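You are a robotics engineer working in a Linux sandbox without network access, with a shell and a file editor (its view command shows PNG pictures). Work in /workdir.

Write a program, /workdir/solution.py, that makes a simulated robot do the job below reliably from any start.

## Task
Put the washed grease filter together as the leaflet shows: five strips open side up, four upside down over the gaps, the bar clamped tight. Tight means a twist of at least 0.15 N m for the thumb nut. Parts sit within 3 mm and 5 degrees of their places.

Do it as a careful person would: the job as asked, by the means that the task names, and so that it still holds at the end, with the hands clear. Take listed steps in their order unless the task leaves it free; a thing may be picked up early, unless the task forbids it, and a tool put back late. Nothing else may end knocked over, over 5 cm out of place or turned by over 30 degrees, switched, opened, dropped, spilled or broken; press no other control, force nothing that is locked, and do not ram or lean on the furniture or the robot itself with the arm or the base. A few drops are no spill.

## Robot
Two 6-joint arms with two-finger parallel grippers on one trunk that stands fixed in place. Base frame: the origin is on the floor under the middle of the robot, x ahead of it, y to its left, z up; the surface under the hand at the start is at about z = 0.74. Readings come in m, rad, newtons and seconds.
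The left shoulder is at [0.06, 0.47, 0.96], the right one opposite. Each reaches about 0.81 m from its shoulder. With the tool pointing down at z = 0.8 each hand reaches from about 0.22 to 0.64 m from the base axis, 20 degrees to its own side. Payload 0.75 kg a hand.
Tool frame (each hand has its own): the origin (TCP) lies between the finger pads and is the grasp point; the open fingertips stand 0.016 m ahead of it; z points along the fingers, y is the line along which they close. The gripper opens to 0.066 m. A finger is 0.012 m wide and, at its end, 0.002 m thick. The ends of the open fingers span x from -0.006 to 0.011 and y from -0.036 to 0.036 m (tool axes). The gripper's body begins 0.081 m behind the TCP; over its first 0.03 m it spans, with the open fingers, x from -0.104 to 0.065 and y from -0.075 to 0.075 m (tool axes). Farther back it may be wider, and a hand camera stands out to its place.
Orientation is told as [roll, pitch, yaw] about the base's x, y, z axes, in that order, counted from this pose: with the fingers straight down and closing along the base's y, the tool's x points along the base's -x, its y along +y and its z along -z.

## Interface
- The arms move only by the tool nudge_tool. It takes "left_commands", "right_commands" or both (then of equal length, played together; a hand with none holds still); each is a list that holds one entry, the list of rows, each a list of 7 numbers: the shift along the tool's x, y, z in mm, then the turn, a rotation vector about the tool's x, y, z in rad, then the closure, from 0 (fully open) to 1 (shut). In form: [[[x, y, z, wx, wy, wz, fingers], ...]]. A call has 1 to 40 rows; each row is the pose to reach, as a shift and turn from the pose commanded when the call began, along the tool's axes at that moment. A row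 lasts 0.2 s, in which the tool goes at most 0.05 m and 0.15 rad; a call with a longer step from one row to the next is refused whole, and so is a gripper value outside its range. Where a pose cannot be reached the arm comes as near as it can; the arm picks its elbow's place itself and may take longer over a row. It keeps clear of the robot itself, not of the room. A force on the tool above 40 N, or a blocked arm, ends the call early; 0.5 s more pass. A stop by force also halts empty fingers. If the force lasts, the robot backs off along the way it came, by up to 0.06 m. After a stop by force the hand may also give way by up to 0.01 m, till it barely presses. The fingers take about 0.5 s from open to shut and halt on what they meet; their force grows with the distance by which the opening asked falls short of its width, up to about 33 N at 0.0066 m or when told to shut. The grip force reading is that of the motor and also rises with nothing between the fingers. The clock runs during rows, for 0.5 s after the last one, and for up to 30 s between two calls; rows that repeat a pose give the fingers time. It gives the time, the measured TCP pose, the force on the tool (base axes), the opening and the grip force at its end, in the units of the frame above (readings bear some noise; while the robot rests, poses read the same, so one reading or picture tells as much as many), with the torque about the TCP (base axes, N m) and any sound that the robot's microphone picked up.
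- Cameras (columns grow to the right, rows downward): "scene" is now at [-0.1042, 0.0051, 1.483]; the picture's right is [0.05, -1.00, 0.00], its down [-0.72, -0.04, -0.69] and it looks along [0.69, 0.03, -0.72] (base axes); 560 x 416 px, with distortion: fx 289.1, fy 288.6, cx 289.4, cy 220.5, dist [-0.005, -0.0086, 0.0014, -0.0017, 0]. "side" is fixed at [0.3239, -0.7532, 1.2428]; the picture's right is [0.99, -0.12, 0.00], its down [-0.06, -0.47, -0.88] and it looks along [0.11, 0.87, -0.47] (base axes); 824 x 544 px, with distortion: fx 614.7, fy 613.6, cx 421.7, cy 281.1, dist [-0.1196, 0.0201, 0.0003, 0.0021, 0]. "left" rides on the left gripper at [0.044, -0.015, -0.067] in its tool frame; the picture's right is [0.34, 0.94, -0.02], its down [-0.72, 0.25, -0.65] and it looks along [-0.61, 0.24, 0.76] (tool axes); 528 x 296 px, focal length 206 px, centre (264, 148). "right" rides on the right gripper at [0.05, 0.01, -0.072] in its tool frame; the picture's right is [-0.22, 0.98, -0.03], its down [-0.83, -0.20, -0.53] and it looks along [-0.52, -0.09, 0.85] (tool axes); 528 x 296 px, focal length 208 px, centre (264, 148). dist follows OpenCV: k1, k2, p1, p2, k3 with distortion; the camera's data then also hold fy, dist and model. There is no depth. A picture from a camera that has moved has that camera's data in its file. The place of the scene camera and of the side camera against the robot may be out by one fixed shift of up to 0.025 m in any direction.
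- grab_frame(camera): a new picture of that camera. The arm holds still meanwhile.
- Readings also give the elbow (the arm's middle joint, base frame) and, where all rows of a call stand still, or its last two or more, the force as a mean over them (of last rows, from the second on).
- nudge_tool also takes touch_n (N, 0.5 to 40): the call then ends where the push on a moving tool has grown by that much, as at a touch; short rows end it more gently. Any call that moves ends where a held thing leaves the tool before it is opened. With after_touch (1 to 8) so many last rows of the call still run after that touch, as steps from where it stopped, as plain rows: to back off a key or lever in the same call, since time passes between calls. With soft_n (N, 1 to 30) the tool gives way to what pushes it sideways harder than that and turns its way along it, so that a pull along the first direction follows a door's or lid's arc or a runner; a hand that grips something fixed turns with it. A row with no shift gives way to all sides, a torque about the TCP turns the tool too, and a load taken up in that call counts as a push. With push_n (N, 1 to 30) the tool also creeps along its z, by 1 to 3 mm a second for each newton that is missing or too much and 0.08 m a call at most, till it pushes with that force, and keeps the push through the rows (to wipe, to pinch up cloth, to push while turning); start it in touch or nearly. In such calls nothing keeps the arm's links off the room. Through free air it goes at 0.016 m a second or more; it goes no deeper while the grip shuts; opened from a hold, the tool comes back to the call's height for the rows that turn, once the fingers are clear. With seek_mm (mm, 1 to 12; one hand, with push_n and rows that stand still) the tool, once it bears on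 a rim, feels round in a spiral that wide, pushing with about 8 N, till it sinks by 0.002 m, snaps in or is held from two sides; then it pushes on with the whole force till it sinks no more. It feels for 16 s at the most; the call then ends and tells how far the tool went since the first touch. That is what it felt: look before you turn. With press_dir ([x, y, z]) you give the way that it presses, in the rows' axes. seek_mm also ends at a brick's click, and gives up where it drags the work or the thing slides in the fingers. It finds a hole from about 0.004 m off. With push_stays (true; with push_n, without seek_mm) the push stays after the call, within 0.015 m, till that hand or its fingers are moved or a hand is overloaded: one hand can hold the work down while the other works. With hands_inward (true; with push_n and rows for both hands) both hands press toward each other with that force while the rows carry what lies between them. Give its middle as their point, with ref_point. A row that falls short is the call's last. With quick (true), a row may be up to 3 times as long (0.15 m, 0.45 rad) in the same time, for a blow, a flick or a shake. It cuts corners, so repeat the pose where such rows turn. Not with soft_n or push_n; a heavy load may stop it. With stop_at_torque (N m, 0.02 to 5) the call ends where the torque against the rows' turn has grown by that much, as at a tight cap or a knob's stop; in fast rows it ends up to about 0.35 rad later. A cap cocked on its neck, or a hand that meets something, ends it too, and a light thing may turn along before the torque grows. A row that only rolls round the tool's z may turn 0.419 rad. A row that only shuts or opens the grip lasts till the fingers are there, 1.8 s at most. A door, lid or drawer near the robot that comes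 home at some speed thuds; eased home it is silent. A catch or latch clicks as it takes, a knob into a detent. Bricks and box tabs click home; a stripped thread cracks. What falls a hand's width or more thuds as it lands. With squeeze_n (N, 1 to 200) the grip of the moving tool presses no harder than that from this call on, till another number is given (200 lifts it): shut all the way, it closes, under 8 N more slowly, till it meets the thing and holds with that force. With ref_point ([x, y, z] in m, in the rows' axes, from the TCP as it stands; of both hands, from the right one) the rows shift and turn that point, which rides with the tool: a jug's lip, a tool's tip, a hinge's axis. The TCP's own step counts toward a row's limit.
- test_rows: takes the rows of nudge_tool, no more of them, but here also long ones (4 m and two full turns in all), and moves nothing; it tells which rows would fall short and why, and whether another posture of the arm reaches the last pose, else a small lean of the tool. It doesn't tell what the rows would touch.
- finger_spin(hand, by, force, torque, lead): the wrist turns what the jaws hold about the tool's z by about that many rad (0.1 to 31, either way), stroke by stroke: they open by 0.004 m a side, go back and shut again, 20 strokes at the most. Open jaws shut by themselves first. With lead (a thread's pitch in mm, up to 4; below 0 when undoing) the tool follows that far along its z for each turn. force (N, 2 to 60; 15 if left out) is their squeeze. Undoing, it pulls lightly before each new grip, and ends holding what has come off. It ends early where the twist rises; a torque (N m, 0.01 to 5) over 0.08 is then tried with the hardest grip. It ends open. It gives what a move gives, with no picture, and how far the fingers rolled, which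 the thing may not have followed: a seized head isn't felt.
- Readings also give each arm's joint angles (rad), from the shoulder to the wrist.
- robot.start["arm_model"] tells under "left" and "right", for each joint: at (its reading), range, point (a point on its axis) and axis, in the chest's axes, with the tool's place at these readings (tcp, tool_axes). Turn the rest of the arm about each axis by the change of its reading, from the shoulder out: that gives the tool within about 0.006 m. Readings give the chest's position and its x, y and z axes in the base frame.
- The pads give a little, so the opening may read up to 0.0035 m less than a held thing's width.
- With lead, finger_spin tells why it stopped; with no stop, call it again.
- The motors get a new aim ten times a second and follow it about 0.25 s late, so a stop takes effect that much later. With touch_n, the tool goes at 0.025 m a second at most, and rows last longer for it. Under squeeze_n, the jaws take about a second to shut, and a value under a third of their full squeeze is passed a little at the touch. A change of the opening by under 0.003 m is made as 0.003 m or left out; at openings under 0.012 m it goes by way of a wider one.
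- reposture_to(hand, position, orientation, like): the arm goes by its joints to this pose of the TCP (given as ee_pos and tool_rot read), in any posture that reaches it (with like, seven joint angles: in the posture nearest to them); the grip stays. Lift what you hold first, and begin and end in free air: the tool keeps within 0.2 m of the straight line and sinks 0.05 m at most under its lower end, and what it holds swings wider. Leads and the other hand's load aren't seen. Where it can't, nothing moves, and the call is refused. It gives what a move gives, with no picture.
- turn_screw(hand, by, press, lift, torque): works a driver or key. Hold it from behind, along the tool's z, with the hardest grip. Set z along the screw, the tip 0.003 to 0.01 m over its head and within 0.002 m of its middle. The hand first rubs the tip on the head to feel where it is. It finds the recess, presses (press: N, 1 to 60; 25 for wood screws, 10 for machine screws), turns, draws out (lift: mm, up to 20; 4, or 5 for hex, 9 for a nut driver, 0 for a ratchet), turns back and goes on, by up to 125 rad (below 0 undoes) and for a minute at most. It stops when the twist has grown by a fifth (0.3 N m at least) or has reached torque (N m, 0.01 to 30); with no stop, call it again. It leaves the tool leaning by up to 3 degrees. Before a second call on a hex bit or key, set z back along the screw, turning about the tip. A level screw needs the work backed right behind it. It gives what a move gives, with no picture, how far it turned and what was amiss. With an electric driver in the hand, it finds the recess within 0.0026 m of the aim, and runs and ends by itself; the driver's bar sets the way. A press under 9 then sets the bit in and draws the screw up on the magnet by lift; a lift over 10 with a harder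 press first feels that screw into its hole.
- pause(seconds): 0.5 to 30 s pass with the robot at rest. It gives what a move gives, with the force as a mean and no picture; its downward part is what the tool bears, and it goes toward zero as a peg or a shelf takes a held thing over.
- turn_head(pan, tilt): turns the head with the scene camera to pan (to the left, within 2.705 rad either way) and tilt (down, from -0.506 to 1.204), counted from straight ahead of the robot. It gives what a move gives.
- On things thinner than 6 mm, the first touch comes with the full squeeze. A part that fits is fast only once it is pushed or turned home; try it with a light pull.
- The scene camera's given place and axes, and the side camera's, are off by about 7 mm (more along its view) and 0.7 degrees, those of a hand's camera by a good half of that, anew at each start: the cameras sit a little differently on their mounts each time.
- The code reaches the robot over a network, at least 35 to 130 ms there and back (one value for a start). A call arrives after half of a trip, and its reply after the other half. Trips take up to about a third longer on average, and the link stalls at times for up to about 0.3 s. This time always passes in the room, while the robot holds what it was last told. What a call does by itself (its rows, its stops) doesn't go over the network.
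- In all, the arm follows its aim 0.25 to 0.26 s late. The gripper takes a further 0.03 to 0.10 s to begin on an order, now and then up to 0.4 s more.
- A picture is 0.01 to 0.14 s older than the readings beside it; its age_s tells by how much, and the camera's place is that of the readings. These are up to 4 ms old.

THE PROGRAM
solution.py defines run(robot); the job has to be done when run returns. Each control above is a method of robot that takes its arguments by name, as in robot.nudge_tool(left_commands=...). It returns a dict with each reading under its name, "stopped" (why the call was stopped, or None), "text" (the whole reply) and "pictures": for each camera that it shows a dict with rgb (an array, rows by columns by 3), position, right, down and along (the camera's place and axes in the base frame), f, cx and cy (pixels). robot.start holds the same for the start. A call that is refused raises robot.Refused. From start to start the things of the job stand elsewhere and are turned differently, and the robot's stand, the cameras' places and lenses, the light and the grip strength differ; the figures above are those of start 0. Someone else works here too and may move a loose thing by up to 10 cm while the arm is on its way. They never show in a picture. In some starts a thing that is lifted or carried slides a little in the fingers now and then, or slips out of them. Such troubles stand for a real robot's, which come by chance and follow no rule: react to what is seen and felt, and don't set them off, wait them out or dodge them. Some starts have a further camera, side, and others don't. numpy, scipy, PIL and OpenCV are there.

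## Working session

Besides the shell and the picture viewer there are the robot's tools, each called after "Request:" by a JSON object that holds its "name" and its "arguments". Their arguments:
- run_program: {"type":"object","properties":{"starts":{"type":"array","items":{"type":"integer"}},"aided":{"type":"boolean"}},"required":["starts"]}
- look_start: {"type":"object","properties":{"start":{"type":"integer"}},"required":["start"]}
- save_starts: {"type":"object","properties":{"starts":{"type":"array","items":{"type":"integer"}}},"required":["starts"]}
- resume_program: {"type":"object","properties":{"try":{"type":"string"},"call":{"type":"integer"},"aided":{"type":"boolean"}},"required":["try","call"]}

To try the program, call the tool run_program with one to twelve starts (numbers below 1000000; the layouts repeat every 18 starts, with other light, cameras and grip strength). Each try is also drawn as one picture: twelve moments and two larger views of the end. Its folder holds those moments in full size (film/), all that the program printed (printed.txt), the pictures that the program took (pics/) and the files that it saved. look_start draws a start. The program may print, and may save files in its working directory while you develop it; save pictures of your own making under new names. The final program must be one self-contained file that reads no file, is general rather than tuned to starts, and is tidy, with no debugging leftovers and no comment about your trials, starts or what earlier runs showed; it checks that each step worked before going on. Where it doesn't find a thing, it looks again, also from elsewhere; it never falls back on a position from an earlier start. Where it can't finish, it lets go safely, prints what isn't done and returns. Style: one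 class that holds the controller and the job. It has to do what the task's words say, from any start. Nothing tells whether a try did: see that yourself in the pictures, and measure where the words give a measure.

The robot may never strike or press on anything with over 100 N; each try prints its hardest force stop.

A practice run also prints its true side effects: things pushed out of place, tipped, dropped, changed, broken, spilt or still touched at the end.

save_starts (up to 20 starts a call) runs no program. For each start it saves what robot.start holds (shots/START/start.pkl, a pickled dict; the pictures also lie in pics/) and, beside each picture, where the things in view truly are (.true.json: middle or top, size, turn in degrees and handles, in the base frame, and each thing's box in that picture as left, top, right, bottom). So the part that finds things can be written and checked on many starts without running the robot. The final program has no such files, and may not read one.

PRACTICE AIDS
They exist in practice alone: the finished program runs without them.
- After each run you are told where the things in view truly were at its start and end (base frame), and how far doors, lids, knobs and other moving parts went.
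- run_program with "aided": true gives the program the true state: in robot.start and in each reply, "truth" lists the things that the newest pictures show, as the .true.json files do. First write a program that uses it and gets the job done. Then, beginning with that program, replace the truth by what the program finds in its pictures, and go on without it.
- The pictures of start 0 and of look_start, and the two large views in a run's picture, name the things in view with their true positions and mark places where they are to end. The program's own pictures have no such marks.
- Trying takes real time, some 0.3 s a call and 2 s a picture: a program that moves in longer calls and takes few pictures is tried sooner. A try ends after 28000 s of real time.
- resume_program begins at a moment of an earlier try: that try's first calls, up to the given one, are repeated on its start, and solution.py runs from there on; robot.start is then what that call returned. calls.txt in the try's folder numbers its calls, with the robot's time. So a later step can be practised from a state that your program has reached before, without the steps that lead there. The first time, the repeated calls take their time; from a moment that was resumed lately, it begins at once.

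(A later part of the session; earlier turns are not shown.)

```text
                                                                                                                                                                                                                                                                                                                                                                                                                                                                                                                                                                                                                                                                                                                                                                                                                                                                                                                                                                                                                                                                                                                                                                                                                                                                                                                                                                                                                                                                                                                                                                                                                                                                                                                                                                                                                                                                                                                                                                                                                                                                                                                                                                                                                                                                                                                                                                                                                           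                                                                                                                       
calls 1426 pics 281 real 3821 cpu 220 robot 2221

start 11: the program ran to its end; ended at 1882 s after 1237 calls; force stops 0; side effects: none; picture: runs/022_start11/film.png
truly, at the start (base frame, m): filter frame middle [0.475, 0.074, 0.769], turned -98.0 degrees; baffle strip middle [0.508, 0.254, 0.754], turned 85.0 degrees; baffle strip middle [0.494, 0.322, 0.754], turned 82.0 degrees; baffle strip middle [0.524, 0.384, 0.754], turned 86.0 degrees; baffle strip middle [0.51, 0.436, 0.754], turned 84.0 degrees; baffle strip middle [0.571, 0.486, 0.754], turned -100.0 degrees; baffle strip middle [0.426, -0.089, 0.754], turned -105.0 degrees; baffle strip middle [0.427, -0.15, 0.754], turned -99.0 degrees; baffle strip middle [0.433, -0.203, 0.754], turned -99.0 degrees; baffle strip middle [0.405, -0.288, 0.754], turned -109.0 degrees; clamp bar middle [0.351, 0.106, 0.759], turned 78.0 degrees; thumb nut middle [0.39, 0.439, 0.754], turned -92.0 degrees; thumb nut middle [0.303, 0.166, 0.754], turned -15.0 degrees; filter parts board middle [0.439, 0.096, 0.739], turned -99.0 degrees; leaflet middle [0.762, 0.137, 0.866], turned -109.0 degrees
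truly, at the end (base frame, m): filter frame middle [0.476, 0.186, 0.769], turned -98.0 degrees; baffle strip middle [0.483, 0.234, 0.757], turned 82.0 degrees; baffle strip middle [0.477, 0.185, 0.757], turned 82.0 degrees; baffle strip middle [0.469, 0.136, 0.757], turned 82.0 degrees; baffle strip middle [0.49, 0.284, 0.757], turned 82.0 degrees; baffle strip middle [0.464, 0.087, 0.757], turned -98.0 degrees; baffle strip middle [0.474, 0.161, 0.765], turned -98.0 degrees; baffle strip middle [0.466, 0.111, 0.765], turned -97.0 degrees; baffle strip middle [0.487, 0.259, 0.765], turned -97.0 degrees; baffle strip middle [0.48, 0.21, 0.765], turned 82.0 degrees; clamp bar middle [0.477, 0.185, 0.788], turned 82.0 degrees; thumb nut middle [0.459, 0.057, 0.788], turned -136.0 degrees; thumb nut middle [0.494, 0.314, 0.788], turned -11.0 degrees
                                                                                                                                                                                                                                                                                                                                                                                                                                                                                                                                                                                                                                                                                                                                                                                                                                                                                                                                                                                                                                                                                                                                                                                                                                                                                                                                                                                                                                                                                                                                                                                                  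                                                                                                                                                                                                                                                                                                                                                                                                                                                                                                                                                                                                                                                                                                                                                                                                                                                                                                                                                
calls 1238 pics 215 real 3385 cpu 171 robot 1882

start 12: the program ran to its end; ended at 1835 s after 1254 calls; force stops 0; side effects: none; picture: runs/022_start12/film.png
truly, at the start (base frame, m): filter frame middle [0.477, 0.007, 0.777], turned -92.0 degrees; baffle strip middle [0.449, 0.187, 0.762], turned 93.0 degrees; baffle strip middle [0.447, 0.239, 0.762], turned -86.0 degrees; baffle strip middle [0.444, 0.291, 0.762], turned 93.0 degrees; baffle strip middle [0.432, 0.347, 0.762], turned 88.0 degrees; baffle strip middle [0.379, 0.41, 0.762], turned 99.0 degrees; baffle strip middle [0.475, -0.173, 0.762], turned -86.0 degrees; baffle strip middle [0.469, -0.222, 0.762], turned -87.0 degrees; baffle strip middle [0.448, -0.276, 0.762], turned -92.0 degrees; baffle strip middle [0.458, -0.324, 0.762], turned -92.0 degrees; clamp bar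 middle [0.331, 0.008, 0.767], turned 93.0 degrees; thumb nut middle [0.284, 0.237, 0.762], turned -58.0 degrees; thumb nut middle [0.34, -0.274, 0.762], turned 147.0 degrees; filter parts board middle [0.429, 0.013, 0.748], turned -87.0 degrees; leaflet middle [0.716, 0.192, 0.874], turned -92.0 degrees
truly, at the end (base frame, m): filter frame middle [0.386, -0.069, 0.777], turned -93.0 degrees; baffle strip middle [0.389, -0.02, 0.765], turned 87.0 degrees; baffle strip middle [0.386, -0.069, 0.765], turned -93.0 degrees; baffle strip middle [0.391, 0.029, 0.765], turned 87.0 degrees; baffle strip middle [0.384, -0.119, 0.765], turned 87.0 degrees; baffle strip middle [0.381, -0.168, 0.765], turned 87.0 degrees; baffle strip middle [0.381, -0.146, 0.774], turned -93.0 degrees; baffle strip middle [0.385, -0.094, 0.774], turned -94.0 degrees; baffle strip middle [0.387, -0.044, 0.774], turned -93.0 degrees; baffle strip middle [0.39, 0.004, 0.774], turned -93.0 degrees; clamp bar middle [0.386, -0.07, 0.796], turned -93.0 degrees; thumb nut middle [0.393, 0.062, 0.796], turned 122.0 degrees; thumb nut middle [0.379, -0.199, 0.796], turned -43.0 degrees
                                                                                                                                                                                                                                                                                                                                                                                                                                                                                                                                                                                                                                                                                                                                                                                                                                                                                                                                                                                                                                                                                                                                                                                                                                                                     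                                                                                                                                                                                                                                                                                                                                                                                                                                                                                                                                                                                                                                                                                                                                                                                                                                                                                                                                                                                                                                                                                                                                                                                                                                                                             
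calls 1255 pics 217 real 3288 cpu 178 robot 1834

start 14: the program ran to its end; ended at 2176 s after 1345 calls; force stops 0; side effects: none; picture: runs/022_start14/film.png
truly, at the start (base frame, m): filter frame middle [0.453, 0.068, 0.77], turned -91.0 degrees; baffle strip middle [0.44, 0.241, 0.754], turned 89.0 degrees; baffle strip middle [0.44, 0.293, 0.754], turned 89.0 degrees; baffle strip middle [0.441, 0.344, 0.754], turned 89.0 degrees; baffle strip middle [0.441, 0.401, 0.754], turned 98.0 degrees; baffle strip middle [0.475, 0.458, 0.754], turned -104.0 degrees; baffle strip middle [0.444, -0.105, 0.754], turned -97.0 degrees; baffle strip middle [0.43, -0.171, 0.754], turned -94.0 degrees; baffle strip middle [0.441, -0.228, 0.754], turned -88.0 degrees; baffle strip middle [0.429, -0.288, 0.754], turned -90.0 degrees; clamp bar middle [0.283, 0.11, 0.76], turned 86.0 degrees; thumb nut middle [0.293, 0.317, 0.754], turned 3.0 degrees; thumb nut middle [0.422, -0.357, 0.743], turned 46.0 degrees; filter parts board middle [0.408, 0.069, 0.74], turned -91.0 degrees; leaflet middle [0.71, 0.093, 0.867], turned -90.0 degrees
truly, at the end (base frame, m): filter frame middle [0.414, -0.049, 0.77], turned -90.0 degrees; baffle strip middle [0.415, -0.098, 0.758], turned 90.0 degrees; baffle strip middle [0.415, 0.001, 0.758], turned 90.0 degrees; baffle strip middle [0.415, -0.049, 0.758], turned 90.0 degrees; baffle strip middle [0.415, 0.05, 0.758], turned 90.0 degrees; baffle strip middle [0.415, -0.147, 0.758], turned 90.0 degrees; baffle strip middle [0.415, -0.024, 0.766], turned -90.0 degrees; baffle strip middle [0.415, -0.125, 0.766], turned -90.0 degrees; baffle strip middle [0.414, -0.074, 0.766], turned -90.0 degrees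; baffle strip middle [0.415, 0.026, 0.766], turned -91.0 degrees; clamp bar middle [0.414, -0.049, 0.788], turned 90.0 degrees; thumb nut middle [0.414, 0.082, 0.788], turned -121.0 degrees; thumb nut middle [0.414, -0.179, 0.788], turned -34.0 degrees
                                                                                                                                                                                                                                                                                                                                                                                                                                                                                                                                                                                                                                                                                                                                                                                                                                                                                                                                                                                                                                                                                                                                                                                                                                                                                                                                                                                                                                                                                                                                                                                                                                                                                                                                                                                                                                                                                                                                                                                                                                                                                                                                                                                                                                  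                                                                                                                                                                                                                                                                                                                
calls 1346 pics 300 real 3671 cpu 285 robot 2176

start 16: the program ran to its end; ended at 1585 s after 801 calls; force stops 0; side effects: none; picture: runs/022_start16/film.png
truly, at the start (base frame, m): filter frame middle [0.495, 0.033, 0.777], turned -82.0 degrees; baffle strip middle [0.458, 0.2, 0.763], turned 104.0 degrees; baffle strip middle [0.451, 0.251, 0.763], turned 98.0 degrees; baffle strip middle [0.418, 0.317, 0.763], turned 106.0 degrees; baffle strip middle [0.303, 0.346, 0.763], turned -78.0 degrees; baffle strip middle [0.472, 0.458, 0.757], turned 106.0 degrees; baffle strip middle [0.516, -0.132, 0.763], turned -94.0 degrees; baffle strip middle [0.512, -0.193, 0.763], turned -85.0 degrees; baffle strip middle [0.522, -0.247, 0.763], turned -81.0 degrees; baffle strip middle [0.528, -0.321, 0.763], turned -77.0 degrees; clamp bar middle [0.349, 0.024, 0.768], turned 99.0 degrees; thumb nut middle [0.36, 0.444, 0.752], turned 68.0 degrees; thumb nut middle [0.358, -0.303, 0.763], turned -89.0 degrees; filter parts board middle [0.453, 0.027, 0.749], turned -82.0 degrees; leaflet middle [0.746, 0.05, 0.876], turned -78.0 degrees
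truly, at the end (base frame, m): filter frame middle [0.455, 0.058, 0.777], turned -81.0 degrees; baffle strip middle [0.44, 0.149, 0.766], turned -81.0 degrees; baffle strip middle [0.455, 0.058, 0.766], turned 99.0 degrees; baffle strip middle [0.448, 0.104, 0.766], turned 99.0 degrees; baffle strip middle [0.462, 0.013, 0.766], turned 99.0 degrees; baffle strip middle [0.472, 0.458, 0.757], turned 106.0 degrees; baffle strip middle [0.516, -0.135, 0.763], turned -91.0 degrees; baffle strip middle [0.513, -0.194, 0.763], turned -85.0 degrees; baffle strip middle [0.522, -0.247, 0.763], turned -81.0 degrees; baffle strip middle [0.528, -0.321, 0.763], turned -77.0 degrees; clamp bar middle [0.349, 0.024, 0.768], turned 99.0 degrees; thumb nut middle [0.36, 0.444, 0.752], turned 68.0 degrees; thumb nut middle [0.358, -0.303, 0.763], turned -89.0 degrees
                                                                                                                                                                                                                                                                                                                                                                                                                                                                                                                                                                                                                                                                                                                                                                                                                                                                                                                                                                                                                                                                                                                                                                                                                                                                                                                                                                                                                                                                                                                                                                                            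                                                                                                                                                                                                                                                                                                                                                                                                                                                                                                                                                                                                                                                                                                                                                                                                                                                                                                                                                       
calls 802 pics 308 real 2987 cpu 648 robot 1585

start 17: the program ran to its end; ended at 2229 s after 1459 calls; force stops 0; side effects: none; picture: runs/022_start17/film.png
truly, at the start (base frame, m): filter frame middle [0.516, 0.057, 0.765], turned -105.0 degrees; baffle strip middle [0.529, 0.238, 0.751], turned 81.0 degrees; baffle strip middle [0.54, 0.295, 0.751], turned 86.0 degrees; baffle strip middle [0.537, 0.347, 0.751], turned 81.0 degrees; baffle strip middle [0.52, 0.419, 0.751], turned 92.0 degrees; baffle strip middle [0.607, 0.476, 0.751], turned 17.0 degrees; baffle strip middle [0.513, -0.101, 0.751], turned -101.0 degrees; baffle strip middle [0.519, -0.159, 0.751], turned -98.0 degrees; baffle strip middle [0.482, -0.249, 0.751], turned -89.0 degrees; baffle strip middle [0.498, -0.31, 0.751], turned -100.0 degrees; clamp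 bar middle [0.4, 0.069, 0.756], turned 77.0 degrees; thumb nut middle [0.387, 0.442, 0.751], turned 5.0 degrees; thumb nut middle [0.341, 0.03, 0.751], turned -15.0 degrees; filter parts board middle [0.486, 0.069, 0.738], turned -93.0 degrees
truly, at the end (base frame, m): filter frame middle [0.496, 0.0, 0.765], turned -105.0 degrees; baffle strip middle [0.508, 0.043, 0.754], turned 75.0 degrees; baffle strip middle [0.497, 0.0, 0.754], turned 75.0 degrees; baffle strip middle [0.485, -0.043, 0.754], turned 75.0 degrees; baffle strip middle [0.519, 0.087, 0.754], turned 75.0 degrees; baffle strip middle [0.473, -0.087, 0.754], turned -105.0 degrees; baffle strip middle [0.513, 0.065, 0.761], turned -105.0 degrees; baffle strip middle [0.478, -0.066, 0.761], turned -105.0 degrees; baffle strip middle [0.49, -0.022, 0.761], turned -105.0 degrees; baffle strip middle [0.502, 0.02, 0.761], turned -105.0 degrees; clamp bar middle [0.497, 0.0, 0.782], turned 75.0 degrees; thumb nut middle [0.527, 0.115, 0.782], turned -51.0 degrees; thumb nut middle [0.465, -0.114, 0.782], turned -62.0 degrees
                                                                                                                                                                                                                                                                                                                                                                                                                                                                                                                                                                                                                                                                                                                                                                                                                                                                                                                                                                                                                                                                                                                                                                                                                                                                                                                                       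                                                                                                                                                                                                                                                                                                                                                                                                                                                                                                                                                                                                                                                                                                                                                                                                                                                                                                                                                                                                                                                                                                                                                                                                           
calls 1460 pics 326 real 3853 cpu 308 robot 2229

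start 5: the program ran to its end; ended at 1904 s after 1259 calls; force stops 0; side effects: none; picture: runs/022_start5/film.png
truly, at the start (base frame, m): filter frame middle [0.498, -0.045, 0.764], turned -95.0 degrees; baffle strip middle [0.505, 0.132, 0.75], turned 87.0 degrees; baffle strip middle [0.52, 0.185, 0.75], turned 82.0 degrees; baffle strip middle [0.525, 0.237, 0.75], turned 81.0 degrees; baffle strip middle [0.501, 0.304, 0.75], turned -91.0 degrees; baffle strip middle [0.493, 0.357, 0.75], turned -88.0 degrees; baffle strip middle [0.468, -0.206, 0.75], turned -101.0 degrees; baffle strip middle [0.501, -0.283, 0.75], turned -94.0 degrees; baffle strip middle [0.494, -0.346, 0.75], turned -102.0 degrees; baffle strip middle [0.458, -0.396, 0.75], turned -110.0 degrees; clamp bar middle [0.352, -0.033, 0.755], turned 100.0 degrees; thumb nut middle [0.391, 0.304, 0.75], turned 60.0 degrees; thumb nut middle [0.326, -0.395, 0.75], turned 109.0 degrees; filter parts board middle [0.466, -0.044, 0.736], turned -93.0 degrees
truly, at the end (base frame, m): filter frame middle [0.399, -0.063, 0.764], turned -98.0 degrees; baffle strip middle [0.406, -0.017, 0.753], turned 82.0 degrees; baffle strip middle [0.413, 0.028, 0.753], turned 82.0 degrees; baffle strip middle [0.4, -0.063, 0.753], turned 82.0 degrees; baffle strip middle [0.393, -0.108, 0.753], turned -98.0 degrees; baffle strip middle [0.386, -0.154, 0.753], turned 81.0 degrees; baffle strip middle [0.389, -0.13, 0.761], turned -98.0 degrees; baffle strip middle [0.396, -0.086, 0.761], turned -99.0 degrees; baffle strip middle [0.403, -0.04, 0.761], turned -98.0 degrees; baffle strip middle [0.41, 0.006, 0.761], turned -98.0 degrees; clamp bar middle [0.399, -0.063, 0.782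], turned -98.0 degrees; thumb nut middle [0.417, 0.057, 0.782], turned -166.0 degrees; thumb nut middle [0.381, -0.183, 0.782], turned -63.0 degrees
                                                                                                                                                                                                                                                                                                                                                                                                                                                                                                                                                                                                                                                                                                                                                                                                                                                                                                                                                                                                                                                                                                                                                                                                                                                                                                                                                                                                                                                                                                                                                                                                                                                                                                                                                                                                                                                                                                                                                                                                                                                                                                                                                                                                                                                                                                                                          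                                                                                                                                                                                                        
calls 1260 pics 247 real 3357 cpu 174 robot 1904

start 7: the program ran to its end; ended at 1910 s after 1161 calls; force stops 0; side effects: none; picture: runs/022_start7/film.png
truly, at the start (base frame, m): filter frame middle [0.443, 0.138, 0.776], turned -79.0 degrees; baffle strip middle [0.39, 0.294, 0.762], turned -78.0 degrees; baffle strip middle [0.389, 0.357, 0.762], turned 109.0 degrees; baffle strip middle [0.401, 0.408, 0.762], turned 107.0 degrees; baffle strip middle [0.283, 0.528, 0.75], turned -80.0 degrees; baffle strip middle [0.341, 0.486, 0.762], turned 114.0 degrees; baffle strip middle [0.442, -0.054, 0.762], turned -86.0 degrees; baffle strip middle [0.454, -0.1, 0.762], turned 95.0 degrees; baffle strip middle [0.457, -0.157, 0.762], turned 97.0 degrees; baffle strip middle [0.486, -0.211, 0.762], turned -79.0 degrees; clamp bar middle [0.299, 0.099, 0.767], turned 93.0 degrees; thumb nut middle [0.26, 0.279, 0.762], turned -124.0 degrees; thumb nut middle [0.306, -0.117, 0.762], turned -113.0 degrees; filter parts board middle [0.391, 0.118, 0.748], turned -80.0 degrees; leaflet middle [0.693, 0.264, 0.875], turned -70.0 degrees
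truly, at the end (base frame, m): filter frame middle [0.431, 0.023, 0.776], turned -79.0 degrees; baffle strip middle [0.439, -0.022, 0.765], turned -79.0 degrees; baffle strip middle [0.422, 0.068, 0.765], turned 101.0 degrees; baffle strip middle [0.431, 0.024, 0.765], turned 101.0 degrees; baffle strip middle [0.448, -0.067, 0.765], turned -79.0 degrees; baffle strip middle [0.414, 0.114, 0.765], turned 101.0 degrees; baffle strip middle [0.418, 0.091, 0.773], turned -80.0 degrees; baffle strip middle [0.425, 0.05, 0.773], turned 101.0 degrees; baffle strip middle [0.442, -0.041, 0.773], turned 101.0 degrees; baffle strip middle [0.436, -0.001, 0.773], turned -79.0 degrees; clamp bar middle [0.299, 0.099, 0.767], turned 93.0 degrees; thumb nut middle [0.261, 0.279, 0.762], turned -124.0 degrees; thumb nut middle [0.306, -0.117, 0.762], turned -113.0 degrees
                                                                                                                                                                                                                                                                                                                                                                                                                                                                                                                                                                                                                                                                                                                                                                                                                                                                                                                                                                                                                                                                                                                                                                                                                                                                                                                                                                                                                                                                                                                                                                                     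                                                                                                                                                                                                                                                                                                                                                                                                                                                                                                                                                                                                                                                                                                                                                                                                                                                                                                                                                             
calls 1162 pics 385 real 3234 cpu 404 robot 1910

start 15: the program ran to its end; ended at 1945 s after 1188 calls; force stops 0; side effects: none; picture: runs/022_start15/film.png
truly, at the start (base frame, m): filter frame middle [0.462, 0.101, 0.785], turned -92.0 degrees; baffle strip middle [0.467, 0.277, 0.769], turned 88.0 degrees; baffle strip middle [0.453, 0.329, 0.769], turned 88.0 degrees; baffle strip middle [0.454, 0.399, 0.769], turned 100.0 degrees; baffle strip middle [0.303, 0.428, 0.769], turned 8.0 degrees; baffle strip middle [0.522, 0.55, 0.765], turned -163.0 degrees; baffle strip middle [0.442, -0.078, 0.769], turned 88.0 degrees; baffle strip middle [0.454, -0.137, 0.769], turned 87.0 degrees; baffle strip middle [0.447, -0.186, 0.769], turned 84.0 degrees; baffle strip middle [0.434, -0.274, 0.769], turned 91.0 degrees;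 clamp bar middle [0.289, 0.032, 0.774], turned 86.0 degrees; thumb nut middle [0.451, 0.459, 0.769], turned -142.0 degrees; thumb nut middle [0.303, -0.197, 0.769], turned -51.0 degrees; filter parts board middle [0.417, 0.103, 0.754], turned -92.0 degrees; leaflet middle [0.729, 0.048, 0.881], turned -91.0 degrees
truly, at the end (base frame, m): filter frame middle [0.43, -0.083, 0.785], turned -90.0 degrees; baffle strip middle [0.431, -0.134, 0.772], turned 90.0 degrees; baffle strip middle [0.43, -0.033, 0.772], turned 90.0 degrees; baffle strip middle [0.43, -0.083, 0.772], turned 90.0 degrees; baffle strip middle [0.431, 0.018, 0.772], turned -90.0 degrees; baffle strip middle [0.43, -0.185, 0.772], turned 90.0 degrees; baffle strip middle [0.431, -0.058, 0.781], turned 90.0 degrees; baffle strip middle [0.43, -0.16, 0.781], turned 90.0 degrees; baffle strip middle [0.43, -0.108, 0.781], turned 90.0 degrees; baffle strip middle [0.431, -0.009, 0.781], turned 90.0 degrees; clamp bar middle [0.43, -0.083, 0.804], turned 90.0 degrees; thumb nut middle [0.431, 0.05, 0.804], turned 78.0 degrees; thumb nut middle [0.43, -0.217, 0.804], turned -144.0 degrees
                                                                                                                                                                                                                                                                                                                                                                                                                                                                                                                                                                                                                                                                                                                                                                                                                                                                                                                                                                                                                                                                                                                                                                                                                                                                    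                                                                                                                                                                                                                                                                                                                                                                                                                                                                                                                                                                                                                                                                                                                                                                                                                                                                                                                                                                                                                                                                                                                                                                                                                                                                              
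calls 1189 pics 230 real 3473 cpu 260 robot 1945

start 2: the program ran to its end; ended at 2327 s after 1472 calls; force stops 0; side effects: none; picture: runs/022_start2/film.png
truly, at the start (base frame, m): filter frame middle [0.475, 0.09, 0.769], turned -86.0 degrees; baffle strip middle [0.439, 0.268, 0.754], turned -90.0 degrees; baffle strip middle [0.298, 0.388, 0.754], turned 159.0 degrees; baffle strip middle [0.432, 0.354, 0.754], turned -80.0 degrees; baffle strip middle [0.44, 0.413, 0.754], turned 93.0 degrees; baffle strip middle [0.468, 0.488, 0.754], turned -72.0 degrees; baffle strip middle [0.479, -0.077, 0.754], turned -83.0 degrees; baffle strip middle [0.488, -0.142, 0.754], turned -86.0 degrees; baffle strip middle [0.487, -0.202, 0.754], turned -80.0 degrees; baffle strip middle [0.495, -0.261, 0.754], turned -84.0 degrees; clamp bar middle [0.349, 0.023, 0.759], turned -82.0 degrees; thumb nut middle [0.569, 0.279, 0.754], turned -172.0 degrees; thumb nut middle [0.379, -0.191, 0.754], turned 55.0 degrees; filter parts board middle [0.43, 0.087, 0.74], turned -87.0 degrees
truly, at the end (base frame, m): filter frame middle [0.499, 0.005, 0.769], turned -80.0 degrees; baffle strip middle [0.491, 0.055, 0.757], turned -80.0 degrees; baffle strip middle [0.482, 0.103, 0.757], turned 100.0 degrees; baffle strip middle [0.499, 0.005, 0.757], turned -80.0 degrees; baffle strip middle [0.508, -0.043, 0.757], turned 100.0 degrees; baffle strip middle [0.517, -0.092, 0.757], turned 100.0 degrees; baffle strip middle [0.504, -0.02, 0.765], turned -80.0 degrees; baffle strip middle [0.494, 0.032, 0.765], turned -80.0 degrees; baffle strip middle [0.513, -0.069, 0.765], turned -80.0 degrees; baffle strip middle [0.486, 0.08, 0.765], turned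 -80.0 degrees; clamp bar middle [0.5, 0.005, 0.788], turned -80.0 degrees; thumb nut middle [0.477, 0.134, 0.788], turned -40.0 degrees; thumb nut middle [0.522, -0.123, 0.788], turned -150.0 degrees
                                                                                                                                                                                                                                                                                                                                                                                                                                                                                                                                                                                                                                                                                                                                                                                                                                                                                                                                                                                                                                                                                                                                                                                                                                                                                                                                                                                                                                                                                                                                                                                                                                                                                                                                                                                                                                                                                                                                                                                                                                                                                                                                                                                                                                                                                       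                                                                                                                                                                                                                                                           
calls 1473 pics 308 real 3989 cpu 295 robot 2327
```

```bash
cd /workdir; ls; cat dev/sum.sh; dev/sum.sh 022 2>&1 | cut -c1-220 | head -250
```

```text
dev
pics
runs
shots
solution.py
src
start0
v
#!/bin/bash
for d in /workdir/runs/$1_start*; do echo "== $(basename $d) moves $(grep -c MOVE $d/printed.txt) holds $(grep -c '   hold' $d/printed.txt)"; grep -E "Setback|at call|Not done|Traceback|Error|UNSEAT|SOUND|NUT|FINAL|The filter" $d/printed.txt | sed -e 's/; the commanded pose.*//' | cut -c1-170 | sed -z 's/\n   at call/ @/g'; done
== 022_start0 moves 16 holds 18
Setback: the lower strip isn't where it was @ 178
Setback: the lower strip won't go into its place @ 335
   NUT turns 6.0 proof 0.61 height -0.9 [0.06 0.07 0.01 0.   0.   0.   0.   0.25] TRUE [12.2 -8.3 39. ]
   NUT turns 6.1 proof 0.67 height -0.3 [0.   0.   0.   0.   0.   0.   0.   0.24] TRUE [-14.9 -10.8  39. ]
The filter is put together and both nuts are tight.
FINAL [-1. -0.9 18. ] [-0.6 0.4 18. ] [-1.5 -1.2 18. ] [-2.2 -0.8 18. ] [-1.  0.1 39. ] [-0.3 0.3 39. ] [ 0.2 -1.3 39. ] twists [0.25 0.24]
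== 022_start11 moves 17 holds 17
   NUT turns 7.0 proof 0.65 height -0.7 [0.   0.   0.   0.   0.   0.   0.   0.   0.36] TRUE [-4.4 -4.9 43. ]
   NUT turns 7.0 proof 0.62 height -0.3 [0.   0.   0.   0.   0.   0.   0.   0.   0.26] TRUE [-5.  -3.5 43. ]
The filter is put together and both nuts are tight.
FINAL [-1.7 0.2 20. ] [-0.4 -1.3 20. ] [-0.3 -0.9 20. ] [-0.1 -1.4 20. ] [-0.9 -1.1 43. ] [-0.5 0.1 43. ] [-0.4 -1.2 43. ] twists [0.26 0.36]
== 022_start12 moves 17 holds 14
   UNSEATED 0.89 [-0.3  2.4  0.4  5.  -1.4 -6.5] TRUE [-2.2 -1.9 20. ]
   NUT turns 6.5 proof 0.67 height 0.1 [0.05 0.   0.08 0.01 0.   0.   0.   0.06 0.14 0.44] TRUE [ 9.4 -4.1 42. ]
   NUT turns 6.5 proof 0.67 height -0.2 [0.   0.   0.   0.   0.   0.   0.   0.   0.25] TRUE [-9.8 -4.7 42. ]
The filter is put together and both nuts are tight.
FINAL [-2.8 -0.3 20. ] [-0.2 -0.7 20. ] [ 0.2 0.7 20. ] [-1.3 1.1 20. ] [-1. -0.1 42. ] [ 0.2 -2. 42. ] [ 0.8 2.1 42. ] twists [0.44 0.25]
== 022_start14 moves 20 holds 22
Setback: the lower strip isn't where it was @ 149
Setback: the upper strip won't go into its place @ 440
   UNSEATED 0.83 [-0.5  2.8 -0.7  0.   0.9  1.8] TRUE [-2.3 -0.3 20. ]
   UNSEATED 0.87 [-0.4  2.7 -0.6  0.5  0.3 -6. ] TRUE [-2.3 -1.3 20. ]
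   UNSEATED 0.90 [-0.1  3.4 -0.7  2.6  1.5  0.3] TRUE [-2.7  1.2 20. ]
   UNSEATED 0.87 [-0.1  2.1 -0.5  0.7  1.7 10.9] TRUE [-2.   0.8 20. ]
   NUT turns 5.2 proof 0.62 height -1.6 [0.   0.   0.   0.   0.   0.   0.25] TRUE [ 5.7 -2.4 42. ]
   NUT turns 5.3 proof 0.67 height -1.1 [0.   0.   0.   0.   0.   0.   0.22 0.29] TRUE [-4.7  0.5 42. ]
The filter is put together and both nuts are tight.
FINAL [-2. -1.3 20. ] [-0.4 -0.1 20. ] [ 0.4 -0.9 20. ] [ 1.1 -0.7 20. ] [ 0. 0. 42.] [-0.3 -0.5 42. ] [ 1.3 0.5 42. ] twists [0.25 0.29]
== 022_start15 moves 16 holds 13
Setback: the lower strip isn't where it was @ 124
   NUT turns 6.2 proof 0.67 height -1.0 [0.   0.   0.   0.   0.   0.   0.02 0.28] TRUE [ 7.7 -4.5 44. ]
   NUT turns 6.2 proof 0.67 height -0.7 [0.   0.   0.   0.   0.   0.   0.   0.26] TRUE [-8.8 -2.7 44. ]
The filter is put together and both nuts are tight.
FINAL [-0.7 0.4 21. ] [ 0.4 0.1 21. ] [-0.4 -1.1 21. ] [-2.3 -1.4 21. ] [ 0. 0. 44.] [-0.2 0.8 44. ] [-0.8 -1.8 44. ] twists [0.28 0.26]
== 022_start16 moves 10 holds 8
Setback: the lower strip has turned too far in the fingers @ 224
   UNSEATED 0.23 [-0.1  5.1  0.4 -2.3 -2.2 11.9] TRUE [45.6 -1.2 11. ]
Setback: no loose lower strip is to be seen @ 422
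Setback: neither hand can bring a lower strip to its place @ 494
Setback: neither hand can bring a lower strip to its place @ 568
Setback: neither hand can bring a lower strip to its place @ 642
Setback: neither hand can bring a lower strip to its place @ 716
Setback: neither hand can bring a lower strip to its place @ 790
Not done: a lower strip isn't in its place; a upper strip isn't in its place; a upper strip isn't in its place; a upper strip isn't in its place; a upper strip isn't in i
FINAL [-130.9 -30.5  8. ] [-177.  -30.5  8. ] [-223.2 -30.5  8. ] [-269.3 -30.5  8. ] [-17.2 110.  13. ] [-220.3 151.6  8. ] [274.6 34.3 -3. ] twists [0. 0.]
== 022_start17 moves 23 holds 20
Setback: the left arm stopped short: stopped in row 14 (left hand): the held thing left the tool @ 186
   UNSEATED 0.89 [ 0.   2.7  0.2  1.5 -0.  -3.8] TRUE [-2.6 -0.8 18. ]
   UNSEATED 0.85 [-0.1  2.5  0.1  2.6 -0.2 -1.5] TRUE [-2.1 -0.9 18. ]
Setback: the right arm stopped short: stopped in row 6 (right hand): the held thing left the tool @ 563
Setback: the fingers didn't get down round the frame @ 677
   NUT turns 5.1 proof 0.66 height -0.3 [0.01 0.   0.   0.   0.   0.   0.3 ] TRUE [11.1 -6.4 39. ]
   NUT turns 5.0 proof 0.68 height -0.2 [0.   0.   0.   0.   0.   0.   0.24] TRUE [-8.2 -2.4 39. ]
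The filter is put together and both nuts are tight.
FINAL [-1.1 -0.5 18. ] [-0.4 -0.2 18. ] [-1.6 -0.4 18. ] [-0.1 1.2 18. ] [ 0.3 -1. 39. ] [-0.2 -1. 39. ] [ 1.1 1.2 39. ] twists [0.3  0.24]
== 022_start2 moves 22 holds 20
Setback: the lower strip isn't where it was @ 180
   UNSEATED 0.89 [-0.6  2.9 -0.5  1.9  2.1 -4.2] TRUE [-2.9  0.5 20. ]
   UNSEATED 0.87 [ 0.1 -3.6 -0.3 -3.6  1.9 -4.4] TRUE [ 3.4  1.3 20. ]
   UNSEATED 0.87 [ 0.1 -2.5 -0.6 -4.8  2.1 -2.4] TRUE [ 2.4  1.4 20. ]
Setback: the fingers didn't get down round the upper strip @ 508
   UNSEATED 0.92 [-0.3  3.  -0.6  4.8  1.8  2.1] TRUE [-3.3  0.1 20. ]
   UNSEATED 0.86 [-0.2 -2.  -0.6 -3.7  2.2 -3.1] TRUE [ 1.9 -1.  20. ]
   NUT turns 6.5 proof 0.63 height -1.3 [0.   0.   0.   0.   0.   0.   0.   0.   0.25] TRUE [ 12.1 -14.8  43. ]
   NUT turns 6.6 proof 0.67 height -1.1 [0.03 0.   0.   0.   0.   0.   0.   0.   0.26] TRUE [-7.3 -0.4 43. ]
The filter is put together and both nuts are tight.
FINAL [-1.1 -0.9 20. ] [-0.8 -0.6 20. ] [ 2.7 0.2 20. ] [ 1.9 -0.3 20. ] [-0.2 -1. 43. ] [ 0.1 -0.4 43. ] [ 0.7 -0.8 43. ] twists [0.25 0.26]
== 022_start5 moves 16 holds 18
   NUT turns 6.5 proof 0.70 height -1.0 [0.06 0.   0.08 0.03 0.   0.   0.   0.   0.24] TRUE [ 8.7 -1.1 40. ]
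Setback: the left arm stopped short: row 1 (row 1: the arm can't take that pose from this posture; short by 0.0 m and 0.052 rad) @ 854
   NUT turns 6.5 proof 0.65 height -0.5 [0.   0.   0.   0.   0.   0.01 0.   0.   0.26] TRUE [-11.9  -7.1  40. ]
The filter is put together and both nuts are tight.
FINAL [ 1.5 -0.5 19. ] [-0.1 -0.6 19. ] [ 0.3 -0.4 19. ] [ 0.7 -0.2 19. ] [ 0. 0. 40.] [-0. -0.8 40. ] [ 0.  0.8 40. ] twists [0.24 0.26]
== 022_start6 moves 30 holds 25
Setback: the lower strip isn't where it was @ 129
   UNSEATED 0.91 [-0.6 -3.6 -0.3  3.8 -1.  -1.1] TRUE [ 2.9  0.1 19. ]
   UNSEATED 0.87 [-0.7 -3.9 -0.2  7.5 -1.  -1.8] TRUE [ 3.7  0.3 19. ]
   UNSEATED 0.94 [-0.5 -2.6 -0.1 -3.4 -0.  -0.4] TRUE [ 2.2 -0.2 19. ]
   UNSEATED 0.92 [-0.7 -2.6 -0.3 -1.8 -0.1 -2.2] TRUE [ 2.7 -1.3 19. ]
   UNSEATED 0.93 [-0.9 -3.2 -0.  -3.2 -0.5 -4.4] TRUE [ 2.2 -0.3 19. ]
   UNSEATED 0.93 [-0.1 -3.3 -0.  -1.2  0.  -2.5] TRUE [ 3.2 -0.2 19. ]
   UNSEATED 0.93 [-0.4 -2.7  0.  -3.6 -0.2 -4.3] TRUE [ 2.2 -0.3 19. ]
   UNSEATED 0.87 [-1.  -4.   0.1 10.5 -1.  -3.3] TRUE [ 2.6 -0.7 19. ]
   NUT turns 6.9 proof 0.67 height -0.6 [0.07 0.02 0.   0.   0.   0.   0.   0.   0.24] TRUE [-7.2 -1.1 40. ]
   NUT turns 7.0 proof 0.70 height -0.9 [0.   0.03 0.   0.   0.   0.   0.   0.   0.26] TRUE [ 5.7  1.8 40. ]
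The filter is put together and both nuts are tight.
FINAL [ 0.4 0.1 19. ] [-0.1 -0.7 19. ] [-0.7 -0.5 19. ] [-1.4 -0.3 19. ] [-1. -0.2 40. ] [-1.2 0.7 40. ] [ 0.2 -0.8 40. ] twists [0.26 0.24]
== 022_start7 moves 24 holds 23
Setback: the left arm stopped short: stopped in row 18 (left hand): the held thing left the tool @ 281
   UNSEATED 0.85 [-0.2 -3.8 -0.2  7.1  0.8 -1.3] TRUE [ 3.1 -0.1 19. ]
   UNSEATED 0.88 [-0.3 -3.8  0.1  8.   0.9 -1.4] TRUE [ 3.9 -1.5 19. ]
   UNSEATED 0.89 [-0.4 -3.5 -0.1  2.4  1.3 -2.1] TRUE [ 2.9 -1.4 19. ]
   UNSEATED 0.84 [-0.3 -4.   0.   9.7  0.9 -1.3] TRUE [ 2.9 -1.5 19. ]
   UNSEATED 0.87 [-0.4 -2.4 -0.2 -2.8 -0.2 -7.3] TRUE [ 2.9 -1.6 19. ]
   UNSEATED 0.91 [-0.2 -3.  -0.1 -2.9  0.9 -1.1] TRUE [ 3.1 -0.6 19. ]
   UNSEATED 0.90 [ -0.2  -2.1  -0.2  -3.7   1.2 -14.5] TRUE [ 2.1 -0.4 19. ]
   UNSEATED 0.90 [-0.3 -3.6 -0.1  2.9  0.7 -1. ] TRUE [ 3.9 -1.9 19. ]
   UNSEATED 0.90 [-0.   2.3 -0.7  0.9  1.3  0.4] TRUE [-1.9 -1.2 19. ]
Setback: the left arm stopped short: stopped in row 9 (left hand): the held thing left the tool @ 744
Setback: the upper strip won't go into its place @ 875
   UNSEATED 0.77 [ -0.3  -5.5   1.5 201.9  10.5   0.6] TRUE [ 6.6 -2.1 19. ]
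   UNSEATED 0.90 [-0.8  2.2 -0.3 -0.2 -0.1  2.2] TRUE [ 0.1 -2.7 19. ]
Setback: the fingers didn't get down round the upper strip @ 963
Setback: the frame isn't where it was @ 1026
Setback: the frame isn't where it was @ 1088
Setback: the frame isn't where it was @ 1150
Not done: a upper strip isn't in its place; a upper strip isn't in its place; a upper strip isn't in its place; a bar isn't in its place; a nut isn't in its place; a nut 
FINAL [ 4.2 1.5 19. ] [-1.5 -0.3 19. ] [ 4.6 0.7 19. ] [ 0.1 -0.3 19. ] [ 99.9 115.  13. ] [ 7.7 149.5  8. ] [162.6 117.9  8. ] twists [0. 0.]
== 022_start9 moves 19 holds 19
Setback: the left arm stopped short: stopped in row 10 (left hand): the held thing left the tool @ 177
   UNSEATED 0.89 [-0.9 -2.  -0.1 -1.4  0.2 -8.4] TRUE [ 3. -0. 18.]
   NUT turns 6.9 proof 0.67 height -0.8 [0.   0.   0.   0.   0.   0.01 0.   0.   0.27] TRUE [14.5 -4.4 39. ]
Setback: the nut isn't where it was @ 1006
   NUT turns 6.8 proof 0.67 height -0.4 [0.   0.   0.   0.   0.   0.   0.   0.   0.25] TRUE [-3.5 -4.9 39. ]
The filter is put together and both nuts are tight.
FINAL [-0.4 -2. 18. ] [-1. -0.3 18. ] [ 1.4 -0.6 18. ] [ 1.2 0.2 18. ] [ 0.4 -0.9 39. ] [-0.9 -2.4 39. ] [ 0.4 1.1 39. ] twists [0.27 0.25]
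```

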